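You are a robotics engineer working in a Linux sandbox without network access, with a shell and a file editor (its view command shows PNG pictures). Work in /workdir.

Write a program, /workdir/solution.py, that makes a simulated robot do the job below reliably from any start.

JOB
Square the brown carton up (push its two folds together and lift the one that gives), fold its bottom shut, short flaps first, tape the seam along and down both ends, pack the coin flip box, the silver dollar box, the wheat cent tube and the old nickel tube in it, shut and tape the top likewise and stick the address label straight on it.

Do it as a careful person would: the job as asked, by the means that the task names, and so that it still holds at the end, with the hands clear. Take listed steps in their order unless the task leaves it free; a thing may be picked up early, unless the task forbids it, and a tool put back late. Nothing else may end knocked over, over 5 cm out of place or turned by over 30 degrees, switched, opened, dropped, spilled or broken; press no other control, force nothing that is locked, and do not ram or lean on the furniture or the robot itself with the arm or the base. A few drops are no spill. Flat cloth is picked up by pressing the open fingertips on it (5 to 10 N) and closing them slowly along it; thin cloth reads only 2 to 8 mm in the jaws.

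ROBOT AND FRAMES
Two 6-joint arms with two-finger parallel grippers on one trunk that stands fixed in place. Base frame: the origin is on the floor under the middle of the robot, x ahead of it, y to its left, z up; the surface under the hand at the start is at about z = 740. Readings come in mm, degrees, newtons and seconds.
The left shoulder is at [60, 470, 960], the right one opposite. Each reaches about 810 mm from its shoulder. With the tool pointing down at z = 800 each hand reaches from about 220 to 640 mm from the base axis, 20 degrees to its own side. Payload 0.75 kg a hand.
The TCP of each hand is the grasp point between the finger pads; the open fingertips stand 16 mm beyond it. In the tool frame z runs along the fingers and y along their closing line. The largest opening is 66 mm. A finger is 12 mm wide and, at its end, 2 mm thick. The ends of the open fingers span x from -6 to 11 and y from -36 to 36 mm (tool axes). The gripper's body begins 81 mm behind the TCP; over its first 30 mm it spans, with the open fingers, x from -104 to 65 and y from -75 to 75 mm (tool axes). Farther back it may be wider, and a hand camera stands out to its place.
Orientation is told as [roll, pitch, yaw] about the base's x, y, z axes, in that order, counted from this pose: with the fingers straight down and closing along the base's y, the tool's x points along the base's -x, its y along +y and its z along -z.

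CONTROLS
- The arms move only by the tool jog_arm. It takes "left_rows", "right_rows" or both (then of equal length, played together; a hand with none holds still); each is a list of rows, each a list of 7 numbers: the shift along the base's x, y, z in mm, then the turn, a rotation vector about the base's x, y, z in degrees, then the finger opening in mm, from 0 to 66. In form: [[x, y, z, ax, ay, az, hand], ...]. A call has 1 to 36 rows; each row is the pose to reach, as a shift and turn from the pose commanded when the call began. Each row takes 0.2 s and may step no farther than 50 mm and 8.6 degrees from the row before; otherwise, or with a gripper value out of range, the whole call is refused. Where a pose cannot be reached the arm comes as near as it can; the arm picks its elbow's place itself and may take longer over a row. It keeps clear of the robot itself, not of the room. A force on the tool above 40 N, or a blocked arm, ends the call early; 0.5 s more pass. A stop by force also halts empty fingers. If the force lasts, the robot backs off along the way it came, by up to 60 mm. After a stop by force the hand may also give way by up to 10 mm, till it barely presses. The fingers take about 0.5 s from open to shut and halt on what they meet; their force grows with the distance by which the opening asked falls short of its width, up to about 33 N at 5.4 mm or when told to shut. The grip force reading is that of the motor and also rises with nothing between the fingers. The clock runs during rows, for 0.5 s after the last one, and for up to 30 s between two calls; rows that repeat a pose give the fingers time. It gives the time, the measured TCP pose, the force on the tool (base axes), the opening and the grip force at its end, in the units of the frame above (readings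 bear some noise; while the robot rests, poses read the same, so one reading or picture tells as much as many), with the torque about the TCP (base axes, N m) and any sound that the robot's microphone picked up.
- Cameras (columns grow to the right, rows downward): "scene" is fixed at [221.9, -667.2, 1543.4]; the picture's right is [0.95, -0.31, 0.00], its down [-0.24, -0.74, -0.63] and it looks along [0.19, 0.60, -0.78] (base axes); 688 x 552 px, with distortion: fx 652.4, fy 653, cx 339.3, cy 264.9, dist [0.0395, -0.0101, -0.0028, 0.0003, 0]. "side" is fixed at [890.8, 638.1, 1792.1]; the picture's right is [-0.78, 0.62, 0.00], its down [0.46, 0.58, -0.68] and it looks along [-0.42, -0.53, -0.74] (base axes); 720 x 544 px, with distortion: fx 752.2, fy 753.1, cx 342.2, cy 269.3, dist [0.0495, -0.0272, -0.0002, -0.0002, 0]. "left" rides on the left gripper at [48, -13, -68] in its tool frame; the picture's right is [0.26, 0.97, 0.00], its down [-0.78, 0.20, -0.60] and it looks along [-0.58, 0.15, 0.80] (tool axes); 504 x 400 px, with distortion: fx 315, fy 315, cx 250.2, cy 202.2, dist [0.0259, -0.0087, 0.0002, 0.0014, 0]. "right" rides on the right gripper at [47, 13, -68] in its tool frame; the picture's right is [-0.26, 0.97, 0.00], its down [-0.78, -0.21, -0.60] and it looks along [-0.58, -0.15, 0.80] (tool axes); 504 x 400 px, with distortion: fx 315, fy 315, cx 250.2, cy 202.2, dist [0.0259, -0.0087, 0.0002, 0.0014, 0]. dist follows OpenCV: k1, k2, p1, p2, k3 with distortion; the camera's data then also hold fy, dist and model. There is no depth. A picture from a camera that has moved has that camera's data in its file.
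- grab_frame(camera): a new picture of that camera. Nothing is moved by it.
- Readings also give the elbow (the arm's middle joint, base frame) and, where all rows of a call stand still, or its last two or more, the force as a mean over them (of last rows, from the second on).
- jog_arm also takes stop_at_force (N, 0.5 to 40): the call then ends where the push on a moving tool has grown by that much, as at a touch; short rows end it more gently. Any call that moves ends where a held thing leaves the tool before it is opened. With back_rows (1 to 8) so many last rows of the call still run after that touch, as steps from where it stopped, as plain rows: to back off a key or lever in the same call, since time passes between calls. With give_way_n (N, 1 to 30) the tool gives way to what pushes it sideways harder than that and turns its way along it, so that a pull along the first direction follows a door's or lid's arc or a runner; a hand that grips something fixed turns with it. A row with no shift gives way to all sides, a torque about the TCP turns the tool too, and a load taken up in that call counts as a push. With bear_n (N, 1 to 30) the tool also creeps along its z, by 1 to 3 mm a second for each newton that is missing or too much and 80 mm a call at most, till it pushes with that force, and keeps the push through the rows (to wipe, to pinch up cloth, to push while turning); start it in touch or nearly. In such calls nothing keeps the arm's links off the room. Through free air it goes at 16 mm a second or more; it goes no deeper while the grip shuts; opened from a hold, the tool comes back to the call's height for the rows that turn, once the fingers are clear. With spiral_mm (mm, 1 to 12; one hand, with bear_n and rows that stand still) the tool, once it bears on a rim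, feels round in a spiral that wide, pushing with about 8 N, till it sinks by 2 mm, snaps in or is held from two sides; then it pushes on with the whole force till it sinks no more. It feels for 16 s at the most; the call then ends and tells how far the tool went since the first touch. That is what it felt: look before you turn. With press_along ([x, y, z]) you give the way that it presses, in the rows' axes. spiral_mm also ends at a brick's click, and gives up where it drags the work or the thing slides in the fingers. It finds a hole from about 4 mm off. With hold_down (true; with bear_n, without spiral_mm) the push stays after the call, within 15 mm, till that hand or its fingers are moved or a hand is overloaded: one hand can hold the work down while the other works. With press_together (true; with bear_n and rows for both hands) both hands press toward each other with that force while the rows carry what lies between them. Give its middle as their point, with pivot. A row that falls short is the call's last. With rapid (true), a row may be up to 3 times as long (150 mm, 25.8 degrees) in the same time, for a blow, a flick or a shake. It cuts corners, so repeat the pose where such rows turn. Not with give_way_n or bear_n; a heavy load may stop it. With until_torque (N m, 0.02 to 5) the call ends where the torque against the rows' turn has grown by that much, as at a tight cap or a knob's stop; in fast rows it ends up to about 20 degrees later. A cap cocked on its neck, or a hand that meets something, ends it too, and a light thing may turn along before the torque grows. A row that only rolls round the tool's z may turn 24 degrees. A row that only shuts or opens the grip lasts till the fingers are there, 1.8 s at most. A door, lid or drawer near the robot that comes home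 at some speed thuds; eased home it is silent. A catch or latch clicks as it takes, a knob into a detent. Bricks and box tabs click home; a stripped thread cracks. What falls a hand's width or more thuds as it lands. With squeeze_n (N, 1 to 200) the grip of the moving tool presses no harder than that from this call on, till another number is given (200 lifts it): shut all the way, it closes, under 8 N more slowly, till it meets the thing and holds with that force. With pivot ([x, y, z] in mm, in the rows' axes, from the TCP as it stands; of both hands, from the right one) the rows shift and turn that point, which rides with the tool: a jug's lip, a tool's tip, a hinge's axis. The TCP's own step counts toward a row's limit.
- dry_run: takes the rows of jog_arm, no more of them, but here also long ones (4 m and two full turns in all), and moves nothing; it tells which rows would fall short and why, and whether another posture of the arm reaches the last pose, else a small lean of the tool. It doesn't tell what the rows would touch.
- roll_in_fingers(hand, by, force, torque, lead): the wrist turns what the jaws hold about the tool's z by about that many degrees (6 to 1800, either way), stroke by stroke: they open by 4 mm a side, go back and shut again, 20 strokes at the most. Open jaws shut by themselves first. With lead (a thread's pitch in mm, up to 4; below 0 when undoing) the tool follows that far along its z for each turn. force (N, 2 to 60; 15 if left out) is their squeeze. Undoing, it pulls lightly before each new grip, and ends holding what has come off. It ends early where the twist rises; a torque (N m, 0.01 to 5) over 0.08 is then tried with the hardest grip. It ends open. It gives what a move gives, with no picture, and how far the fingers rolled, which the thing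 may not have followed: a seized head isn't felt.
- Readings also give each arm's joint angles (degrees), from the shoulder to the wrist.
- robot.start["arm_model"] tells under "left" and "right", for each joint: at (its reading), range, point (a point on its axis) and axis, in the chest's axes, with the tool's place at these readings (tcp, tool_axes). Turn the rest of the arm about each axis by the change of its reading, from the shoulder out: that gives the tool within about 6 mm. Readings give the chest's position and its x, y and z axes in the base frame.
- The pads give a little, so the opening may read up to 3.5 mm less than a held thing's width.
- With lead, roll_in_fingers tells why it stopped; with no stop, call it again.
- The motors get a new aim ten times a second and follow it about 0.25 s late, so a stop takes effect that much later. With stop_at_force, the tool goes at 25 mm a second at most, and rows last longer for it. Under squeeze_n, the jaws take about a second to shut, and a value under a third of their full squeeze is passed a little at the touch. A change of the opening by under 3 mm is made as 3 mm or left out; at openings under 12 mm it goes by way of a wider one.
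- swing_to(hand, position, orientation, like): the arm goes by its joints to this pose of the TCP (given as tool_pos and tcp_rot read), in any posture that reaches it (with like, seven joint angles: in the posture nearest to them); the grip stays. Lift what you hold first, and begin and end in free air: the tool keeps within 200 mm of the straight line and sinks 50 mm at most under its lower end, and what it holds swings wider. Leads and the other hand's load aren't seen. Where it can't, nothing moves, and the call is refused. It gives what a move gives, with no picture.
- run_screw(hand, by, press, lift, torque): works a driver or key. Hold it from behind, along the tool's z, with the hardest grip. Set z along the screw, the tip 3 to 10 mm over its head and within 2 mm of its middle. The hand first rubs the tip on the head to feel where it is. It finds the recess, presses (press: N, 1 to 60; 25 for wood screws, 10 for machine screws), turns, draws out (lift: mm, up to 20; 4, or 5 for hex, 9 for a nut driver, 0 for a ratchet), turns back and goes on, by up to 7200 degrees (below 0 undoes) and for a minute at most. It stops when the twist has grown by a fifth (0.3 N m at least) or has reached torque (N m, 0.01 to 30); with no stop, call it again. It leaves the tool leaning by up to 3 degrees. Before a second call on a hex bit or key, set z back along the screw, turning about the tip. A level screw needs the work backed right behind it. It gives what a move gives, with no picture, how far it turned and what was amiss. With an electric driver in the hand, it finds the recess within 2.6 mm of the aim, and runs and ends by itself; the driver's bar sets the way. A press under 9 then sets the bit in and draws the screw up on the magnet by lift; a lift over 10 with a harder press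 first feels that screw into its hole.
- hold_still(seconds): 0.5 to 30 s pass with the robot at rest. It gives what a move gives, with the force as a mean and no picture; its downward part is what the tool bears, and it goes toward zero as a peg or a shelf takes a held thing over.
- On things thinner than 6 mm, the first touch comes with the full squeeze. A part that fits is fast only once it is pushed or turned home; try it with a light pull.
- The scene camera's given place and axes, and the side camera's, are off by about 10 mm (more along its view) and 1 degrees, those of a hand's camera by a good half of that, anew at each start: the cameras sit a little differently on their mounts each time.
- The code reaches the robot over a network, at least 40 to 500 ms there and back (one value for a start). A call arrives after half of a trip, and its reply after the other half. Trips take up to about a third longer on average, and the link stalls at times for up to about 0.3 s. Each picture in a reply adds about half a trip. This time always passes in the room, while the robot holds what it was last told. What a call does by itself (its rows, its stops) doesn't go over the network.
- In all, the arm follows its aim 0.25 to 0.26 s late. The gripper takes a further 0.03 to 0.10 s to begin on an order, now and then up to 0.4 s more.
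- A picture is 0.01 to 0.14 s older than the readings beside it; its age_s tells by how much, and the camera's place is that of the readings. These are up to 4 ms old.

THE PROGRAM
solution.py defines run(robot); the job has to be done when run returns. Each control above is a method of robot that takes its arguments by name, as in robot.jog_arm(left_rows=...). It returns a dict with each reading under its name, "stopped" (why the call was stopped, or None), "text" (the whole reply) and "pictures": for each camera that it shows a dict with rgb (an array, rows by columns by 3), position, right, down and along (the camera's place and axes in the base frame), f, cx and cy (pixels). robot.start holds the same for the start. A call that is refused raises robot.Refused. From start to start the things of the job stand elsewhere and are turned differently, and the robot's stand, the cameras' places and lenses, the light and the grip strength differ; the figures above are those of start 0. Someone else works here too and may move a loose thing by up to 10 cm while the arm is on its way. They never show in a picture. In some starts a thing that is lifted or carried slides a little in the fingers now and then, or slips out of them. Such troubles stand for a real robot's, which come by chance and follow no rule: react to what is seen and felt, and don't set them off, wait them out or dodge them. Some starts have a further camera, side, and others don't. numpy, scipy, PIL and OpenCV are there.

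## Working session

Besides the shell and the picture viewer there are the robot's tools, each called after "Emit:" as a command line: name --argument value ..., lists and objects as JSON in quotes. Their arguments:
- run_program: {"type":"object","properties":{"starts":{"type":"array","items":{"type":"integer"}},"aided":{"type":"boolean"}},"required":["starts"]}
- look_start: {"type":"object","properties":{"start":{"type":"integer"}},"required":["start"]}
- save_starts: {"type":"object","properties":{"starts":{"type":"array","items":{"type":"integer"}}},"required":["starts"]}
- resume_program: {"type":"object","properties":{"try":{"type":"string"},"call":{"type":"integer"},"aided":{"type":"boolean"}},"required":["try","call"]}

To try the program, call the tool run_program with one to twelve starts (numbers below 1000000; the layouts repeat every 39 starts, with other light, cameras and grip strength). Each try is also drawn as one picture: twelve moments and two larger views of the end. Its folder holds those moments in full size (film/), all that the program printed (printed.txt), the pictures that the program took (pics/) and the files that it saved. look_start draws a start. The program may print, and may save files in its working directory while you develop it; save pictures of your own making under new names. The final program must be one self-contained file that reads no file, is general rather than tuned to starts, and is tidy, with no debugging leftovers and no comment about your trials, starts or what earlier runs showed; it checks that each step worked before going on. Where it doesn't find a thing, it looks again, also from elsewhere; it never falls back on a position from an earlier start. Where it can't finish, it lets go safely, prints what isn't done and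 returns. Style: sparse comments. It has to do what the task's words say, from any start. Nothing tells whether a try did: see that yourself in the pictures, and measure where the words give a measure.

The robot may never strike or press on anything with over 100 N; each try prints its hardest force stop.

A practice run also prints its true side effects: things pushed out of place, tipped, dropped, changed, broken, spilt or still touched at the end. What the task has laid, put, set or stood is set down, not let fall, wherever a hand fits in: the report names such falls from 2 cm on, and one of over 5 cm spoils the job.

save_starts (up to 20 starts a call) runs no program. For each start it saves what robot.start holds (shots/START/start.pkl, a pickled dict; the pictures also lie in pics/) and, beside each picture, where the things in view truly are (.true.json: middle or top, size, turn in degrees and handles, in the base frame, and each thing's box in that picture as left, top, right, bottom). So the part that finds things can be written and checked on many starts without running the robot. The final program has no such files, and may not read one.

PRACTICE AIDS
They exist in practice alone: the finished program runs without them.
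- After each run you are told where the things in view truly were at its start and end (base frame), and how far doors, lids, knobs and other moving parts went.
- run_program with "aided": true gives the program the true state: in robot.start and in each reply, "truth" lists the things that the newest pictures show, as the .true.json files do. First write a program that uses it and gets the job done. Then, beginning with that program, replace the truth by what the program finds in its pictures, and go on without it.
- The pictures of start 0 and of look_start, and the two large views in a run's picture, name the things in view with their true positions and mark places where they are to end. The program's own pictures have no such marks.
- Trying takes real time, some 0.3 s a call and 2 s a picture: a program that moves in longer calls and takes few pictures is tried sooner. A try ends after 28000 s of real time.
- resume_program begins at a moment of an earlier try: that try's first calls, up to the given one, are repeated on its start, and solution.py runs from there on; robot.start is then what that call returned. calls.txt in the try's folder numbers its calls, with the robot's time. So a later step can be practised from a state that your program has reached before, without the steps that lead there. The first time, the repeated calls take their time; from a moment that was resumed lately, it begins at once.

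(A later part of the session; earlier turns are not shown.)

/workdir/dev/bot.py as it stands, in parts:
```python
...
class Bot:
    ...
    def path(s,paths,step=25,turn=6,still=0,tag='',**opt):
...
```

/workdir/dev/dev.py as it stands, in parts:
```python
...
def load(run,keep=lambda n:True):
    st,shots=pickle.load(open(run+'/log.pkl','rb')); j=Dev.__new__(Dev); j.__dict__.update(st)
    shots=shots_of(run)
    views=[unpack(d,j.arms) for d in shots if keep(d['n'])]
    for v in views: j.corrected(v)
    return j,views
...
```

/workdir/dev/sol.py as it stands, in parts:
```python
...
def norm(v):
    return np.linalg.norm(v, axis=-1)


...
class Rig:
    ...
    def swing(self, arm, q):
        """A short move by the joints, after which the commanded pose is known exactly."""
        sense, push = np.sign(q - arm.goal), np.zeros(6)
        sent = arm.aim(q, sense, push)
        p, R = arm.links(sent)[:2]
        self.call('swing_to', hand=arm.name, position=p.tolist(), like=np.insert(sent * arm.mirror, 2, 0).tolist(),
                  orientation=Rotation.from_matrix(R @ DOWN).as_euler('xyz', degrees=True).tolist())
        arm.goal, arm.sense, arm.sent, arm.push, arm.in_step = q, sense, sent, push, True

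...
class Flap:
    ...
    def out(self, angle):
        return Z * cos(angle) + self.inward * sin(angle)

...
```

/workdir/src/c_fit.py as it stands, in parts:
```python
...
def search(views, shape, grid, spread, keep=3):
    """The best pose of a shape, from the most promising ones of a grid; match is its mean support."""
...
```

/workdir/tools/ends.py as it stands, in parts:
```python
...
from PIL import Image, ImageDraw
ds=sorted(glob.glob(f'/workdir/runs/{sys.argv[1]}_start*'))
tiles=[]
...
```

View /workdir/v/a.jpg

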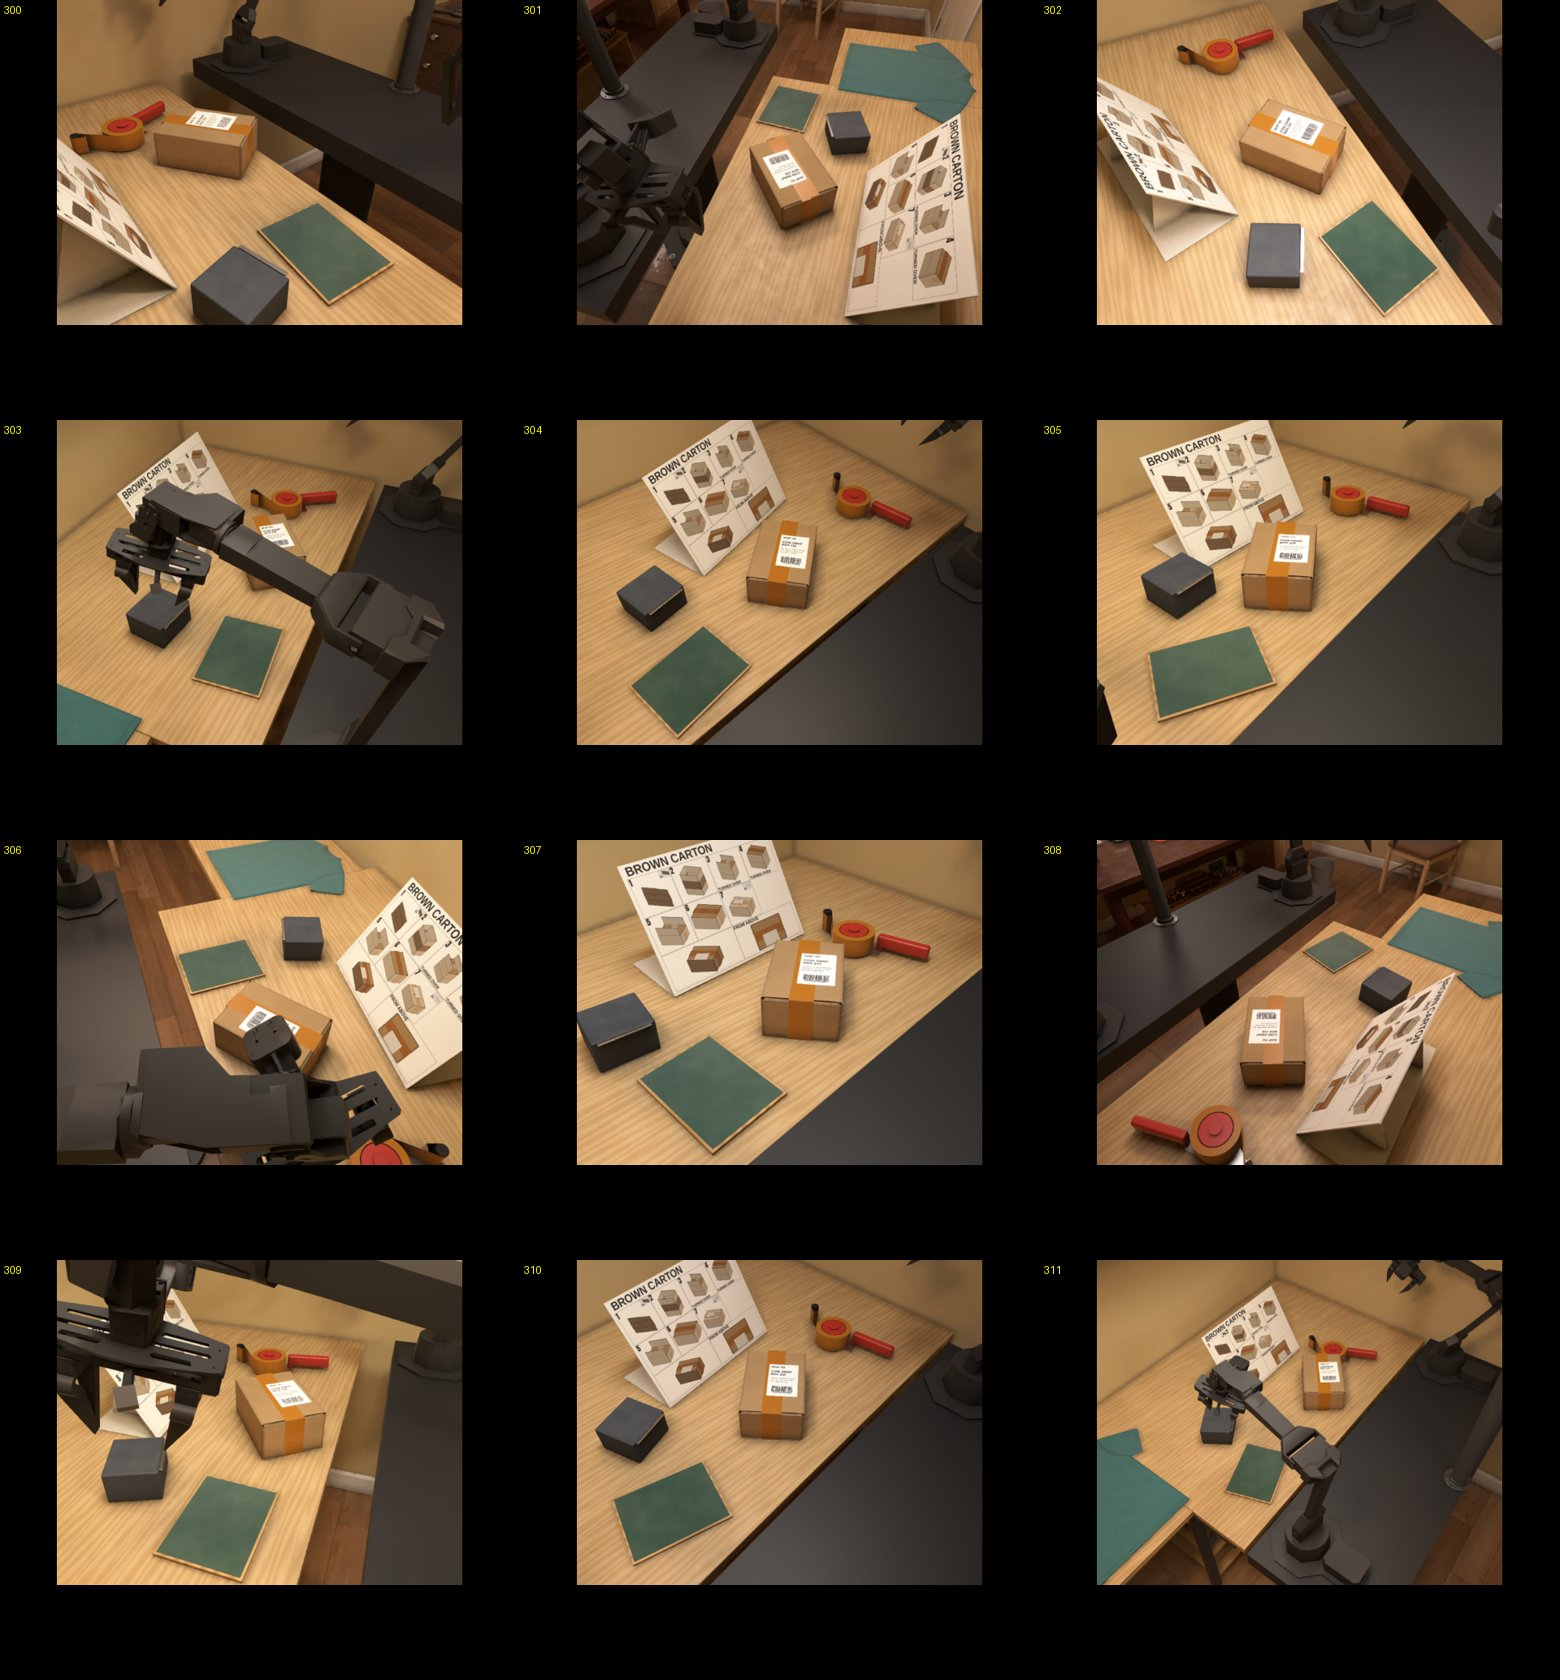

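```bash
cd /workdir && cat runs/121_start307/pics/691_left.json | head -c 700; echo; cat > tools/verify.py <<'E'
"""verify.py RUN [starts]: per start the taped bottom (2 views), the packed inside and the finished carton (3 views)"""
import sys,glob,json,os,cv2,numpy as np
rows=[]
for d in sorted(glob.glob(f'/workdir/runs/{sys.argv[1]}_start*')):
    s=d.split('start')[1]
    if sys.argv[2:] and s not in sys.argv[2:]: continue
    P=[]
    for f in sorted(glob.glob(d+'/pics/*.json'),key=lambda f:int(os.path.basename(f).split('_')[0])):
        n,c=os.path.basename(f)[:-5].split('_'); j=json.load(open(f)); P.append((int(n),c,j,f[:-5]+'.png'))
    def crop(p,centre,mm=330):
        n,c,j,f=p; im=cv2.imread(f); v=np.array(centre)-j['position']; z=v@j['along']
        u,w=j['cx']+j['f']*(v@j['right'])/z,j['cy']+j['f']*(v@j['down'])/z; k=300/(j['f']*mm/z)
        o=cv2.warpAffine(im,np.array([[k,0,150-k*u],[0,k,120-k*w]]),(300,240),flags=cv2.INTER_CUBIC); cv2.putText(o,f'{s} {n} {c}',(3,12),0,.42,(0,255,255),1); return o
    guns=[i for i,p in enumerate(P) if p[1]=='left' and p[0]>100 and p[2]['position'][2]<1060 and P[i+1][0]-p[0]>8 and p[2]['position'][1]<60]
    inside=[i for i,p in enumerate(P) if p[1]=='right' and p[0]>200 and p[2]['along'][2]<-.9 and p[2]['position'][2]>1050 and P[i+1][1]!='scene' and p[2]['position'][1]>-330]
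    last=[i for i in guns if i<inside[0]][-1]
    k=next(i for i in range(last+1,len(P)) if P[i][1]=='left' and P[i+1][1]=='right')
    c=np.array([425,-165,0.]); 
    def right_end(q): return max(q,key=lambda p:(lambda v:-v@[-.6,.8,0]/np.linalg.norm(v))(p[2]['position']-c-[0,0,800]))
    fin=P[-4:]
    rows.append(np.hstack([crop(P[k],c+[0,0,880],380),crop(right_end(P[k+1:k+5]),c+[0,0,880],380),crop(P[inside[-1]],c+[0,0,800]),crop(fin[0],c+[0,0,810]),crop(right_end(fin[1:]),c+[0,0,810])]))
    print(s,'strips: bottom',sum(i<inside[0] for i in guns),'top',sum(i>inside[-1] for i in guns),'looks inside',len(inside))
cv2.imwrite('/workdir/v/a.jpg',np.vstack(rows[:6]),[1,88]); len(rows)>6 and cv2.imwrite('/workdir/v/b.jpg',np.vstack(rows[6:]),[1,88])
E
python3 tools/verify.py 121
```

```text
{"position": [92.2, 39.2, 1197.5], "right": [0.3981, 0.9081, -0.1301], "down": [0.5117, -0.1022, 0.8531], "along": [0.7614, -0.4063, -0.5053], "f": 315.0, "cx": 250.2, "cy": 202.2, "fy": 315.0, "dist": [0.0259, -0.0087, 0.0002, 0.0014, 0], "model": "radial", "age_s": 0.097}
300 strips: bottom 1 top 1 looks inside 4Traceback (most recent call last):
  File "/workdir/tools/verify.py", line 16, in <module>
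    last=[i for i in guns if i<inside[0]][-1]
                               ~~~~~~^^^
IndexError: list index out of range
```

View /workdir/v/a.jpg

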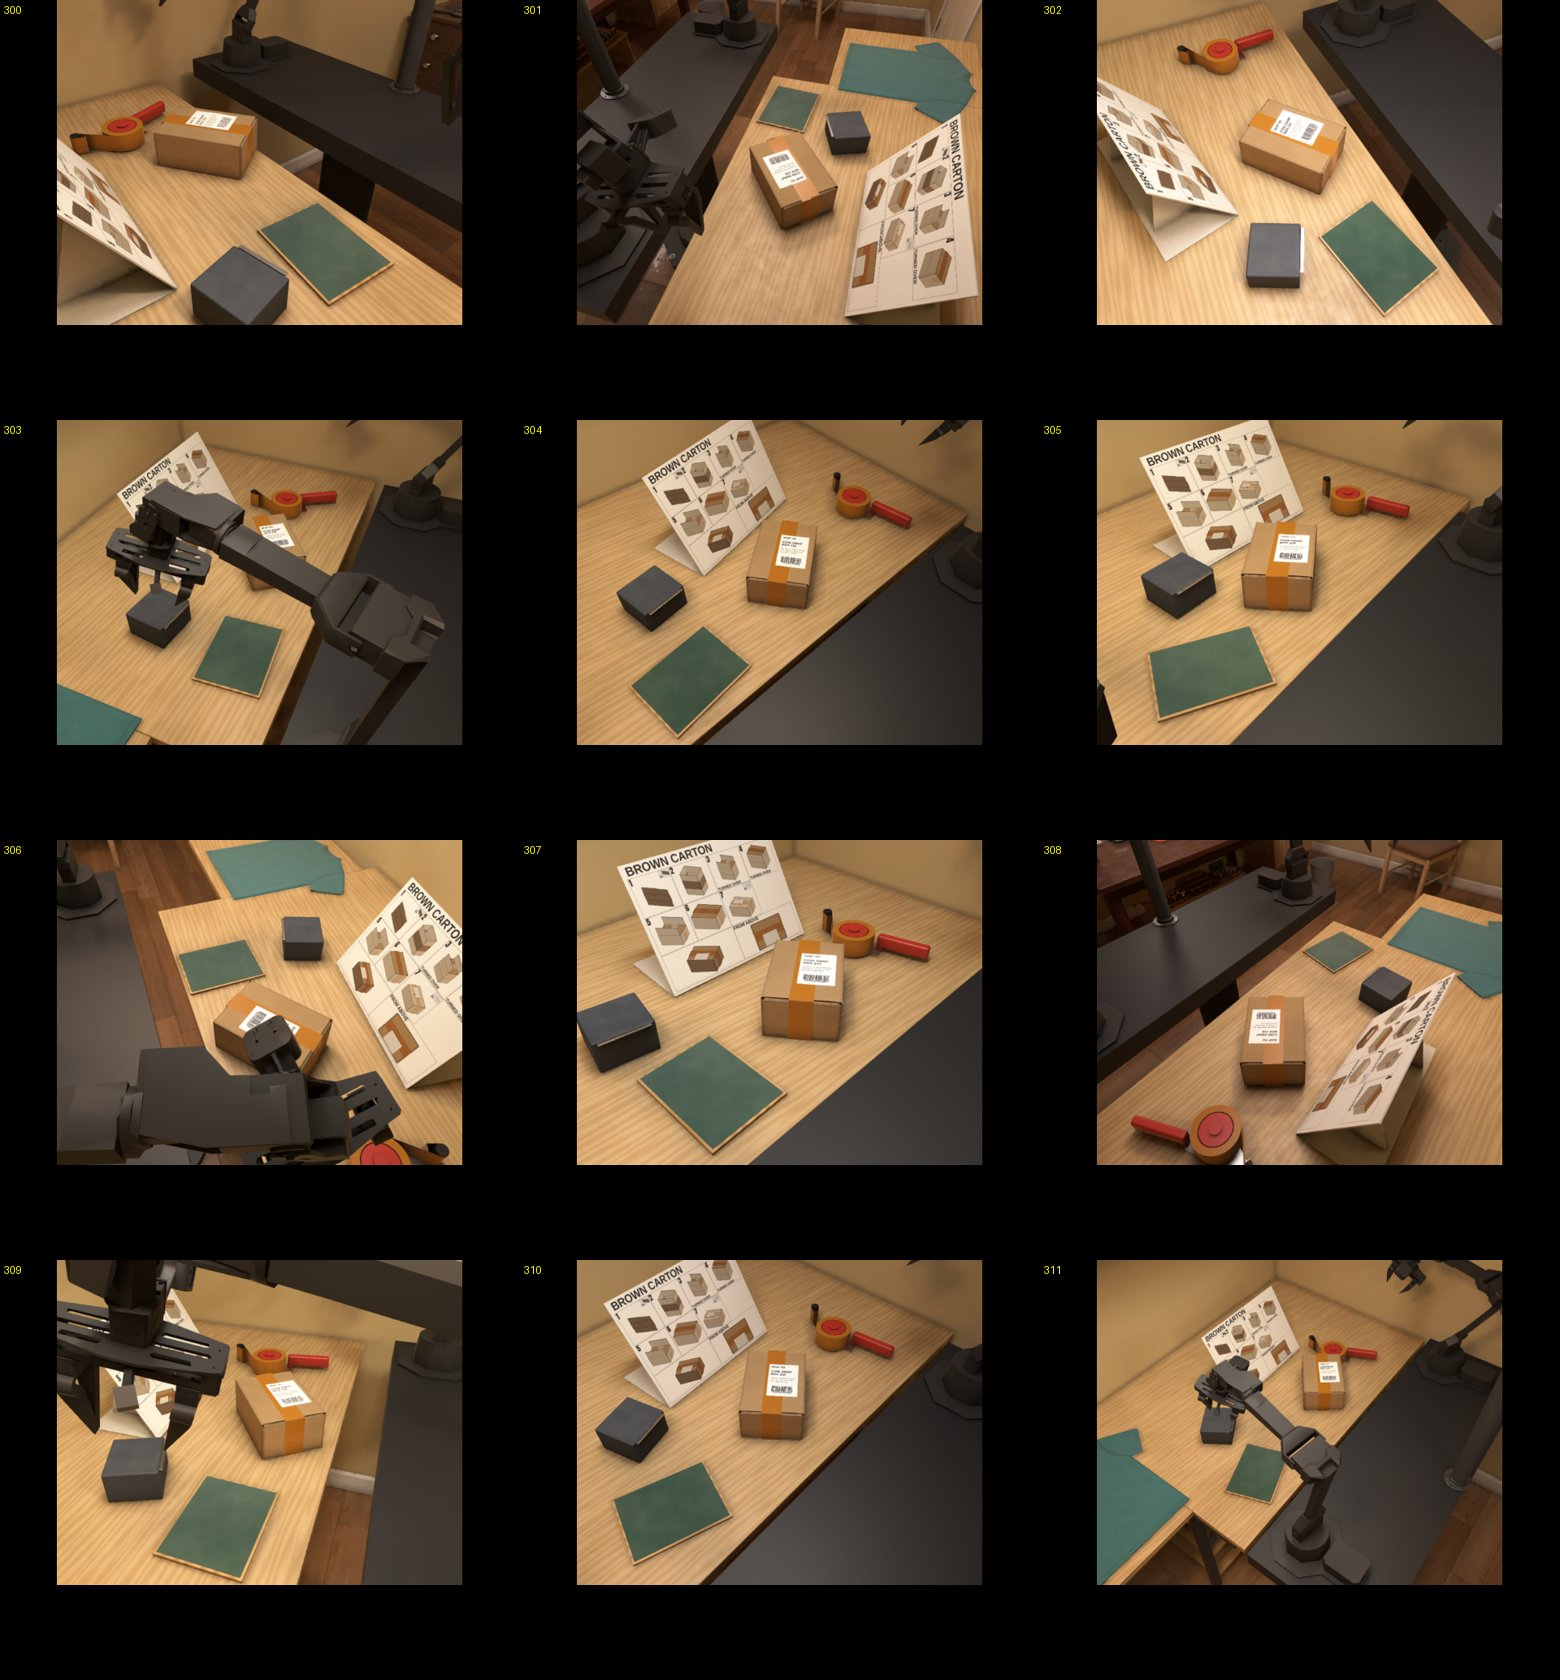

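View /workdir/v/b.jpg

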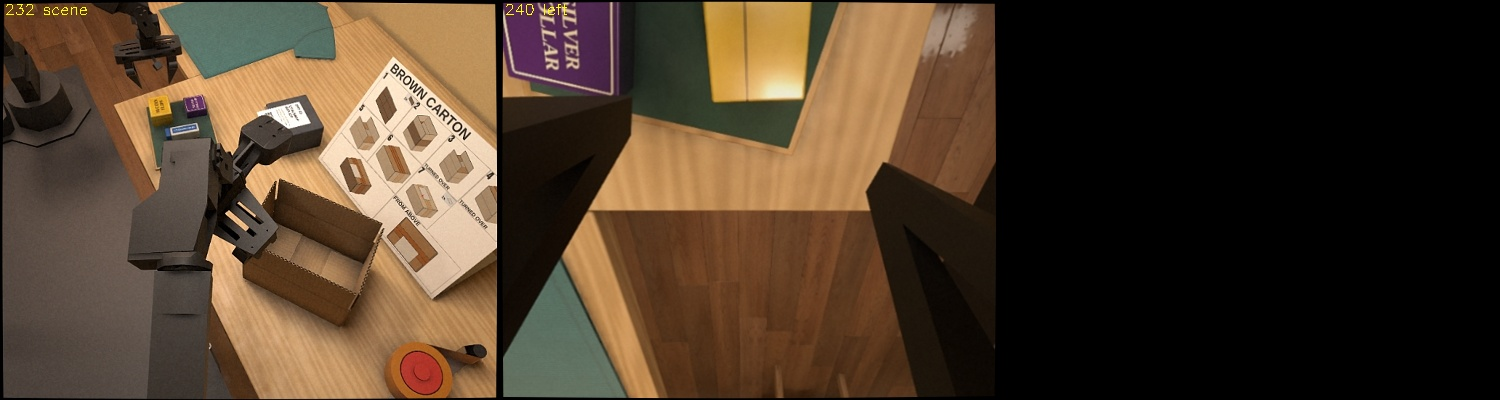

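```bash
cd /workdir && python3 - <<'E'
import re
s=open('tools/verify.py').read()
s=s.replace("p[2]['position'][2]<1060 and P[i+1][0]-p[0]>8 and p[2]['position'][1]<60]","i+1<len(P) and P[i+1][0]-p[0]>6 and P[i-1][0]<p[0]-3]")
open('tools/verify.py','w').write(s)
E
rm v/a.jpg v/b.jpg; python3 tools/verify.py 121
```

```text
300 strips: bottom 1 top 1 looks inside 4Traceback (most recent call last):
  File "/workdir/tools/verify.py", line 16, in <module>
    last=[i for i in guns if i<inside[0]][-1]
                               ~~~~~~^^^
IndexError: list index out of range
```

```bash
cd /workdir && python3 - <<'E'
import glob,json,os
for s in (301,):
    P=[]
    for f in sorted(glob.glob(f'runs/121_start{s}/pics/*.json'),key=lambda f:int(os.path.basename(f).split('_')[0])):
        n,c=os.path.basename(f)[:-5].split('_'); j=json.load(open(f))
        if c in('left','right') and 150<int(n)<440: print(f"{int(n)}{c[0]}({j['position'][1]:.0f},{j['position'][2]:.0f},{j['along'][2]:.2f})",end=' ')
E
```

```text
153l(74,1201,-0.33) 156r(-190,1211,-0.69) 165l(74,1201,-0.33) 167r(-184,1209,-0.69) 195r(-329,1212,-0.66) 198r(-187,1212,-0.69) 203r(-631,964,-0.78) 215l(-19,933,-0.08) 235r(-635,966,-0.78) 239l(77,1198,-0.34) 242r(-357,1211,-0.64) 256l(55,1234,-0.50) 258r(-189,1183,-0.69) 263l(175,936,-0.81) 267l(175,871,-0.81) 282r(-71,907,-0.51) 286r(-34,841,-0.52) 301r(-202,1110,-0.87) 304l(116,939,-0.81) 308l(114,871,-0.81) 322r(-69,910,-0.52) 326r(-36,845,-0.52) 340r(-205,1112,-0.87) 343l(207,945,-0.78) 347l(207,880,-0.79) 361r(-72,920,-0.52) 365r(-35,855,-0.52) 379r(-205,1112,-0.87) 382l(202,934,-0.78) 386l(206,866,-0.79) 400r(-61,908,-0.52) 404r(-23,844,-0.52) 419r(-204,1112,-0.87) 422l(38,1194,-0.50) 424r(-195,1139,-0.69) 433l(37,1195,-0.50) 435r(-195,1136,-0.69) 
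```

```bash
cd /workdir && sed -i "s/p\[2\]\['along'\]\[2\]<-.9 and/p[2]['along'][2]<-.8 and/" tools/verify.py && python3 tools/verify.py 121
```

```text
300 strips: bottom 1 top 1 looks inside 4
301 strips: bottom 1 top 1 looks inside 4
302 strips: bottom 1 top 1 looks inside 4
303 strips: bottom 1 top 1 looks inside 4
304 strips: bottom 1 top 1 looks inside 4
305 strips: bottom 1 top 1 looks inside 4
306 strips: bottom 1 top 1 looks inside 4
307 strips: bottom 1 top 2 looks inside 4
308 strips: bottom 1 top 1 looks inside 4
309 strips: bottom 1 top 1 looks inside 4
310 strips: bottom 1 top 2 looks inside 4
311 strips: bottom 1 top 1 looks inside 4
```

View /workdir/v/a.jpg

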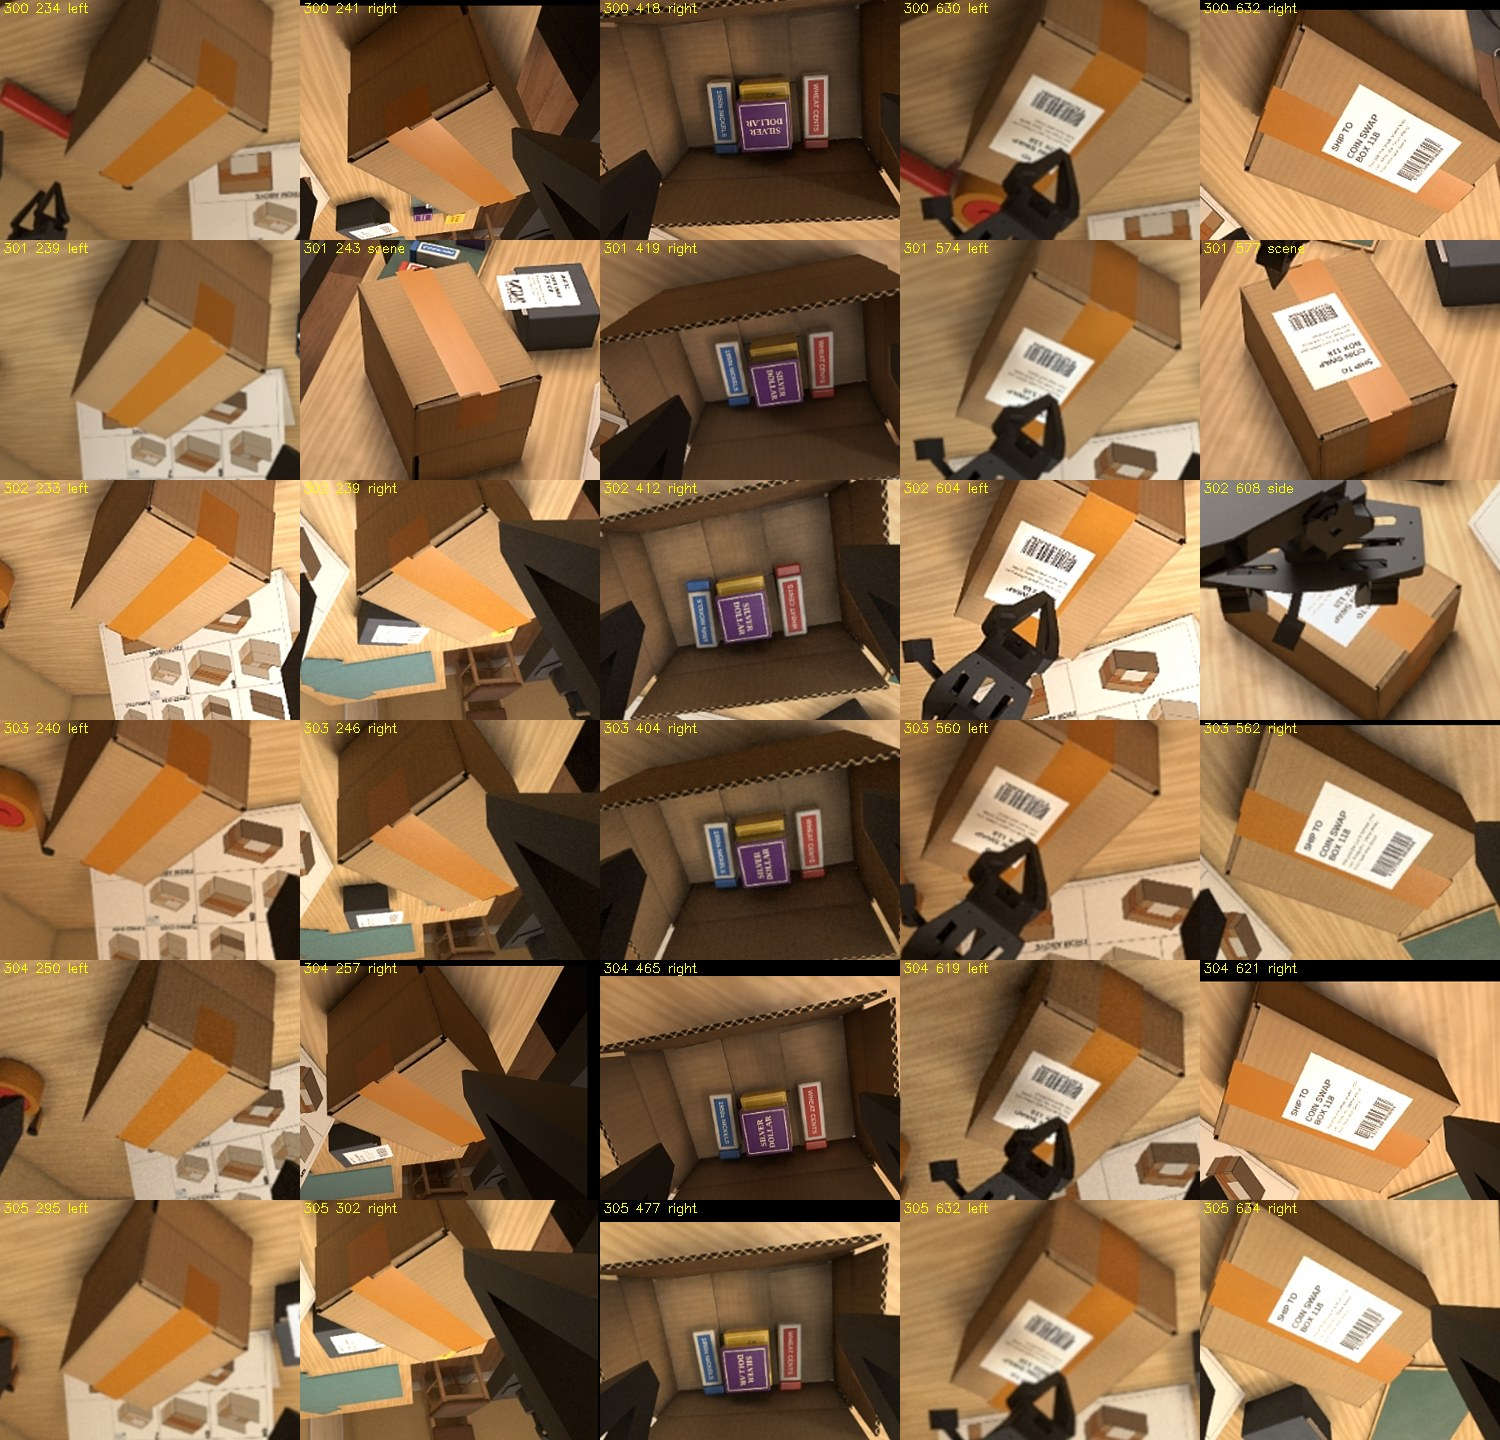

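View /workdir/v/b.jpg

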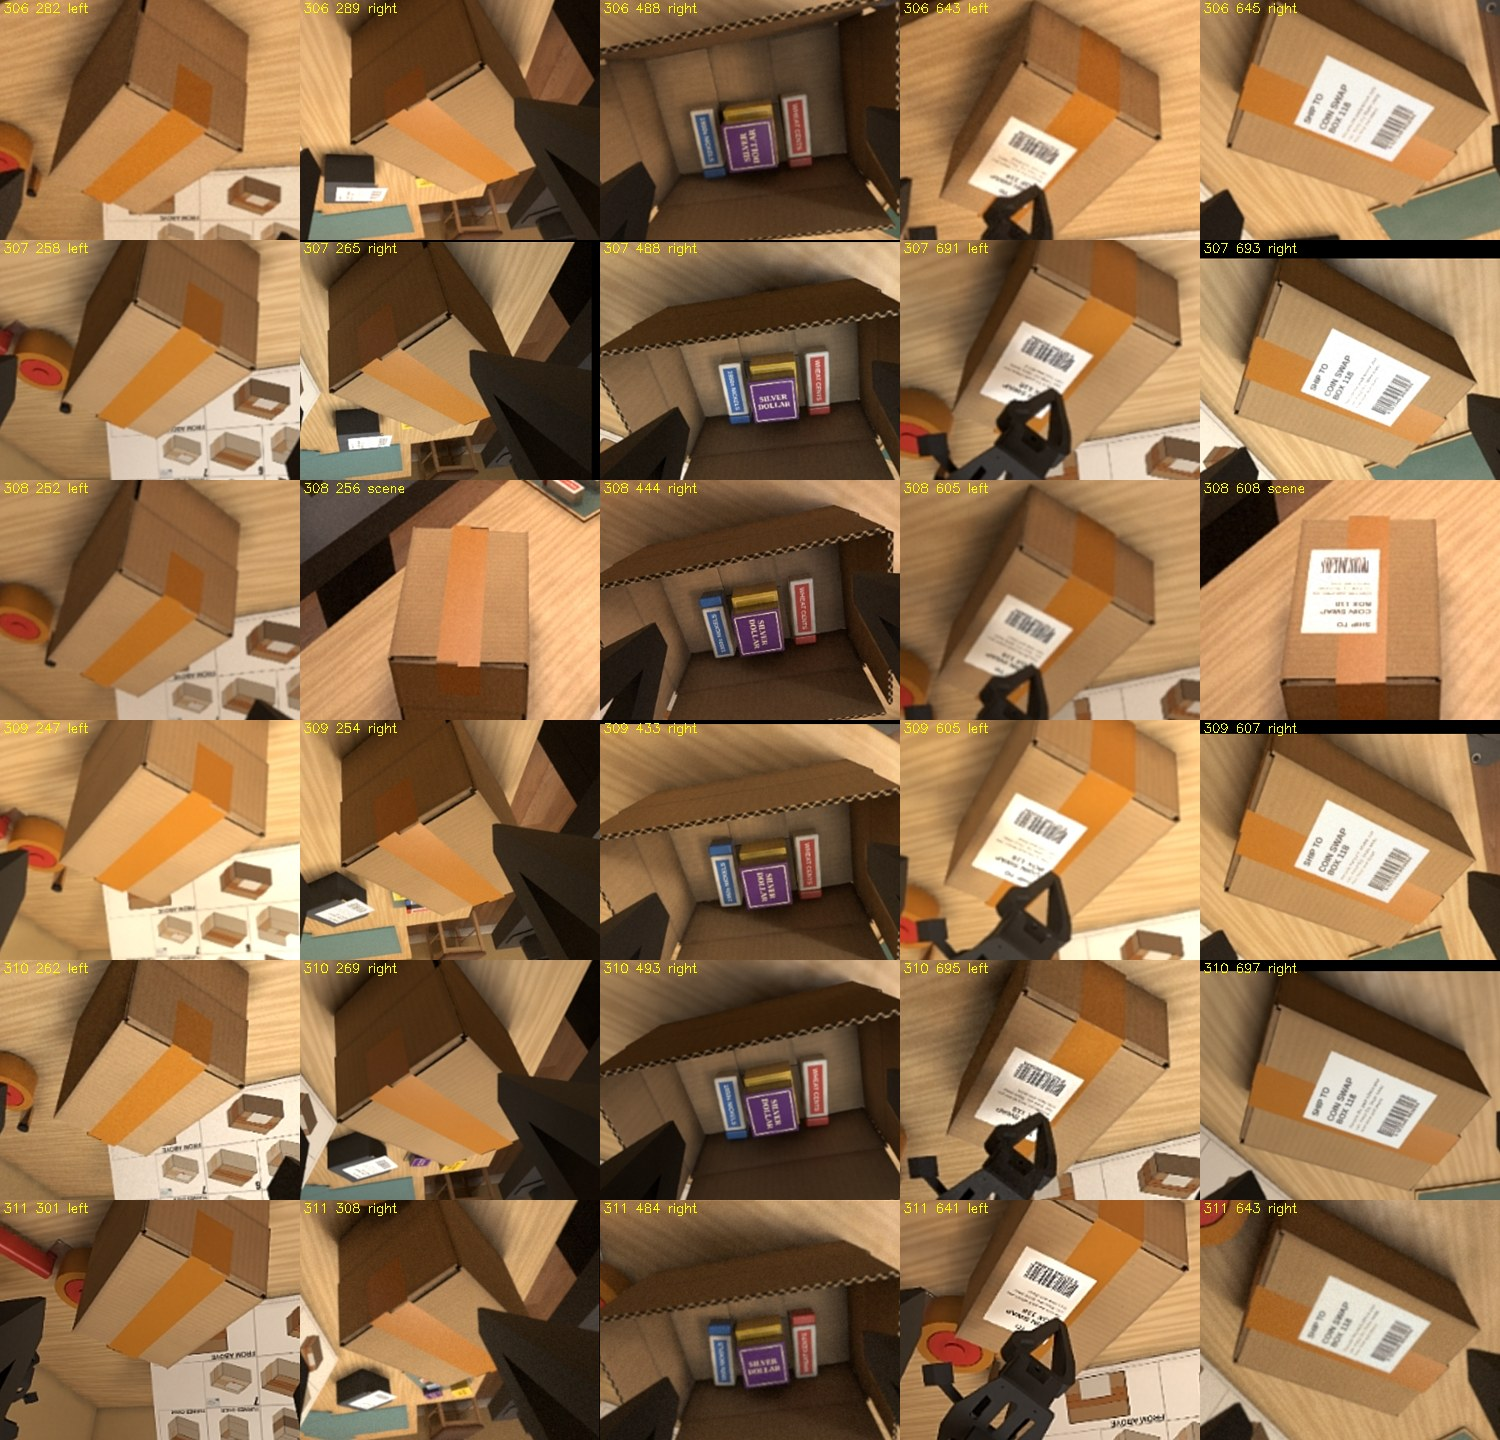

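```bash
cd /workdir && python3 - <<'E'
import glob,re
for f in sorted(glob.glob('runs/1[01][0-9]_start*/out.txt')+glob.glob('runs/120_start*/out.txt')):
    t=open(f).read(); top=False
    for l in t.split('\n'):
        if '== 4 ' in l: top=True
        g=re.search(r'gun in hand \[(.*?)\]',l)
        if g: gun=g.group(1).split()
        h=re.findall(r'heard (\d+) (\d+) \[(.*?)\]',l)
        if len(h)>=5 and (top or int(h[0][1])): print(f[5:17],'top' if top else 'bot',gun,[(int(a),int(b)) for a,b,_ in h][:2],h[-1][1],h[0][2].split(),'<<<' if int(h[1][1]) else '')
E
```

```text
106_start123 top ['-13.2', '46.1'] [(1, 0), (3, 0)] 2 ['-1.3', '0.4', '-2.7'] 
106_start133 top ['-7.3', '42.6'] [(1, 0), (3, 0)] 2 ['-0.4', '0.9', '-1.7'] 
106_start136 top ['-11.9', '42.4'] [(1, 0), (3, 0)] 1 ['2.9', '0.2', '-2.8'] 
106_start137 top ['-10.8', '47.3'] [(1, 0), (3, 0)] 1 ['1.2', '1.2', '-2.6'] 
106_start74/ top ['-5.6', '43.8'] [(1, 0), (3, 0)] 2 ['-3.2', '0.4', '-2.6'] 
111_start138 top ['-10.', '41.7'] [(1, 0), (3, 0)] 1 ['1.', '1.4', '-4.4'] 
111_start140 top ['-5.4', '43.5'] [(1, 0), (3, 0)] 1 ['-4.7', '1.7', '-2.6'] 
111_start141 top ['-7.7', '42.6'] [(1, 0), (3, 0)] 2 ['-0.7', '0.5', '-2.9'] 
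111_start142 top ['-9.4', '42.3'] [(1, 0), (3, 0)] 2 ['-0.5', '0.3', '-3.2'] 
111_start142 top ['-8.7', '49.1'] [(1, 0), (3, 0)] 1 ['-0.7', '0.5', '-3.1'] 
111_start143 top ['-6.6', '49.6'] [(1, 0), (2, 0)] 1 ['0.6', '-0.2', '-1.4'] 
111_start144 top ['-9.6', '45.8'] [(1, 0), (2, 0)] 1 ['-1.1', '1.3', '-2.1'] 
111_start146 top ['-10.1', '47.4'] [(1, 0), (3, 0)] 2 ['1.9', '1.9', '-1.3'] 
111_start147 top ['-12.2', '47.5'] [(1, 0), (3, 0)] 2 ['0.6', '0.3', '-3.1'] 
118_start168 top ['-7.5', '49.5'] [(1, 0), (3, 0)] 2 ['2.5', '0.7', '-1.6'] 
118_start176 top ['-8.9', '45.1'] [(1, 0), (3, 0)] 1 ['-0.7', '1.', '-3.7'] 
118_start186 top ['-4.5', '43.8'] [(1, 0), (3, 0)] 2 ['-6.2', '0.9', '-4.2'] 
118_start191 top ['-8.7', '43.7'] [(1, 0), (2, 0)] 2 ['-0.4', '0.', '-2.6'] 
118_start196 top ['-10.3', '48.8'] [(1, 0), (3, 0)] 1 ['-1.8', '1.9', '-3.1'] 
118_start204 top ['-9.1', '43.4'] [(1, 0), (3, 0)] 2 ['-2.3', '-0.4', '-2.6'] 
120_start205 top ['-7.4', '51.2'] [(2, 1), (5, 2)] 4 ['5.4', '0.9', '-2.6'] <<<
120_start205 top ['-9.5', '48.'] [(2, 1), (5, 2)] 4 ['2.6', '0.4', '-3.9'] <<<
120_start208 top ['-5.3', '47.8'] [(1, 0), (3, 0)] 1 ['-4.9', '0.3', '-3.4'] 
120_start211 top ['-7.5', '43.7'] [(1, 0), (3, 0)] 1 ['-3.6', '1.7', '-3.3'] 
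120_start212 top ['-6.5', '45.5'] [(1, 0), (3, 0)] 2 ['-1.8', '0.9', '-3.6'] 
120_start218 top ['-6.8', '43.3'] [(1, 0), (3, 0)] 1 ['-0.8', '0.3', '-3.1'] 
120_start220 top ['-14.3', '40.1'] [(1, 0), (3, 0)] 1 ['-0.6', '1.6', '-3.'] 
120_start224 top ['-9.2', '48.'] [(1, 0), (3, 0)] 1 ['-3.5', '0.3', '-4.2'] 
120_start229 top ['-15.3', '47.6'] [(1, 0), (3, 0)] 2 ['1.4', '1.1', '-3.1'] 
120_start236 top ['-11.6', '46.'] [(1, 0), (4, 0)] 1 ['-2.8', '0.8', '-3.7'] 
120_start239 top ['-5.9', '50.'] [(1, 0), (3, 0)] 2 ['-3.1', '0.3', '-3.4'] 
```

```bash
cd /workdir && grep -n "ROLLER =\|ROLLER," src/*.py | head -3; python3 - <<'E'
import glob,json,os,cv2,numpy as np
rows=[]
for s in (307,310):
    d=f'runs/121_start{s}'; P=[]
    for f in sorted(glob.glob(d+'/pics/*.json'),key=lambda f:int(os.path.basename(f).split('_')[0])):
        n,c=os.path.basename(f)[:-5].split('_'); P.append((int(n),c,json.load(open(f)),f[:-5]+'.png'))
    def crop(p,centre,mm=260):
        n,c,j,f=p; im=cv2.imread(f); v=np.array(centre)-j['position']; z=v@j['along']
        u,w=j['cx']+j['f']*(v@j['right'])/z,j['cy']+j['f']*(v@j['down'])/z; k=375/(j['f']*mm/z)
        o=cv2.warpAffine(im,np.array([[k,0,187-k*u],[0,k,150-k*w]]),(375,300),flags=cv2.INTER_CUBIC); o=(255*(o/255.)**.65).astype(np.uint8); cv2.putText(o,f'{s} {n} {c}',(3,12),0,.42,(0,255,255),1); return o
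    print(s,[(p[0],p[1][0]) for p in P if p[0]>540])
    ends=[p for i,p in enumerate(P) if p[0]>560 and p[1]=='right' and p[2]['position'][1]<-380 and p[2]['position'][2]>980 and P[i+1][1]!='scene']
    lefts=[p for i,p in enumerate(P[:-1]) if p[0]>560 and p[1]=='left' and P[i+1][1]=='right' and P[i+1][0]-p[0]<5]
    rows.append(np.hstack([crop(p,(490,-245,800)) for p in ends[:2]]+[crop(p,(380,-100,810)) for p in lefts[:2]]))
cv2.imwrite('v/a.jpg',np.vstack(rows))
E
```

```text
src/c_fit.py:274:ROLLER = vec(233, -31.5, 0)
307 [(559, 'r'), (561, 'r'), (562, 's'), (563, 's'), (566, 'r'), (567, 's'), (568, 's'), (577, 'l'), (595, 'r'), (596, 's'), (597, 's'), (599, 'l'), (602, 'r'), (603, 's'), (604, 's'), (606, 'r'), (613, 'r'), (614, 's'), (615, 's'), (624, 'l'), (642, 'r'), (643, 's'), (644, 's'), (646, 'l'), (649, 'r'), (650, 's'), (651, 's'), (653, 'r'), (657, 'l'), (658, 's'), (659, 's'), (663, 'l'), (664, 's'), (665, 's'), (667, 'r'), (668, 's'), (669, 's'), (691, 'l'), (693, 'r'), (694, 's'), (695, 's')]
310 [(541, 's'), (542, 's'), (563, 'r'), (565, 'r'), (566, 's'), (567, 's'), (570, 'r'), (571, 's'), (572, 's'), (581, 'l'), (599, 'r'), (600, 's'), (601, 's'), (603, 'l'), (606, 'r'), (607, 's'), (608, 's'), (610, 'r'), (617, 'r'), (618, 's'), (619, 's'), (628, 'l'), (646, 'r'), (647, 's'), (648, 's'), (650, 'l'), (653, 'r'), (654, 's'), (655, 's'), (657, 'r'), (661, 'l'), (662, 's'), (663, 's'), (667, 'l'), (668, 's'), (669, 's'), (671, 'r'), (672, 's'), (673, 's'), (695, 'l'), (697, 'r'), (698, 's'), (699, 's')]
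```

View /workdir/v/a.jpg

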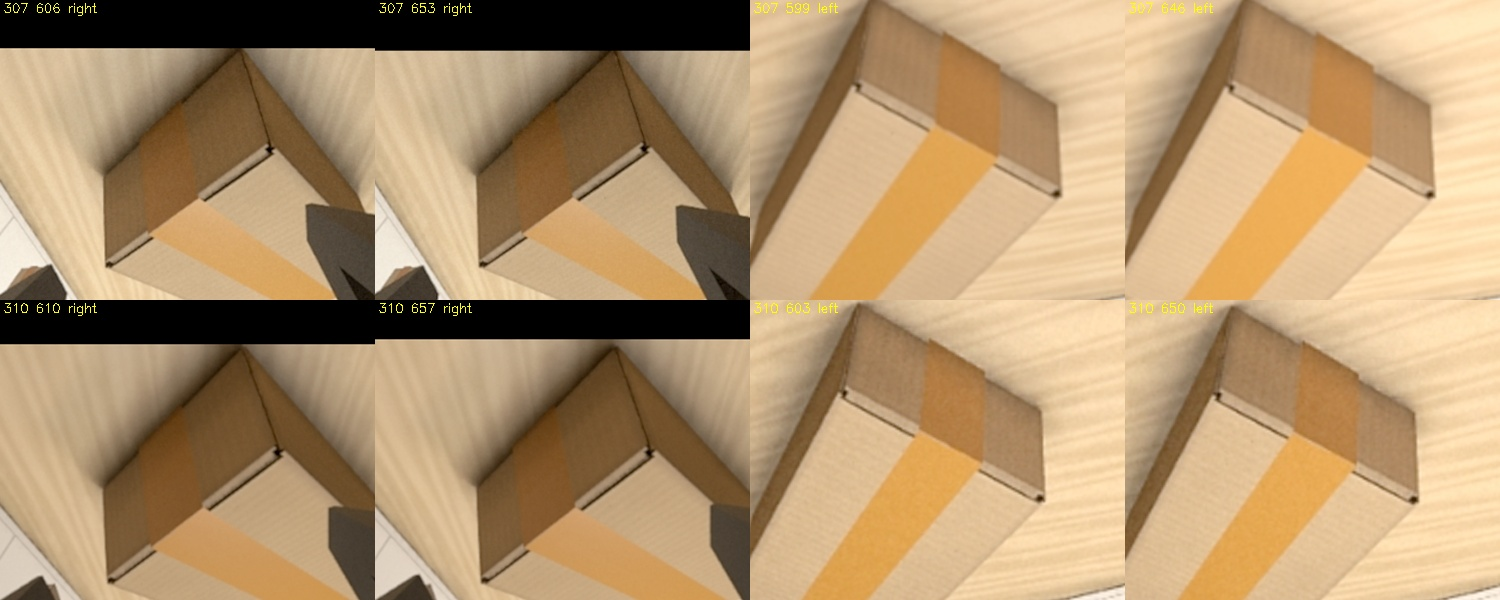

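```bash
cd /workdir && cmp solution.py /tmp/solution_121.py && wc -l solution.py && grep -n "open(\|np.load\|pickle\|imread\|imwrite\|truth" solution.py | head; grep -n "#" solution.py | wc -l; ls runs | tail -14
```

```text
2495 solution.py
36
120_start236
120_start239
121_start300
121_start301
121_start302
121_start303
121_start304
121_start305
121_start306
121_start307
121_start308
121_start309
121_start310
121_start311
```

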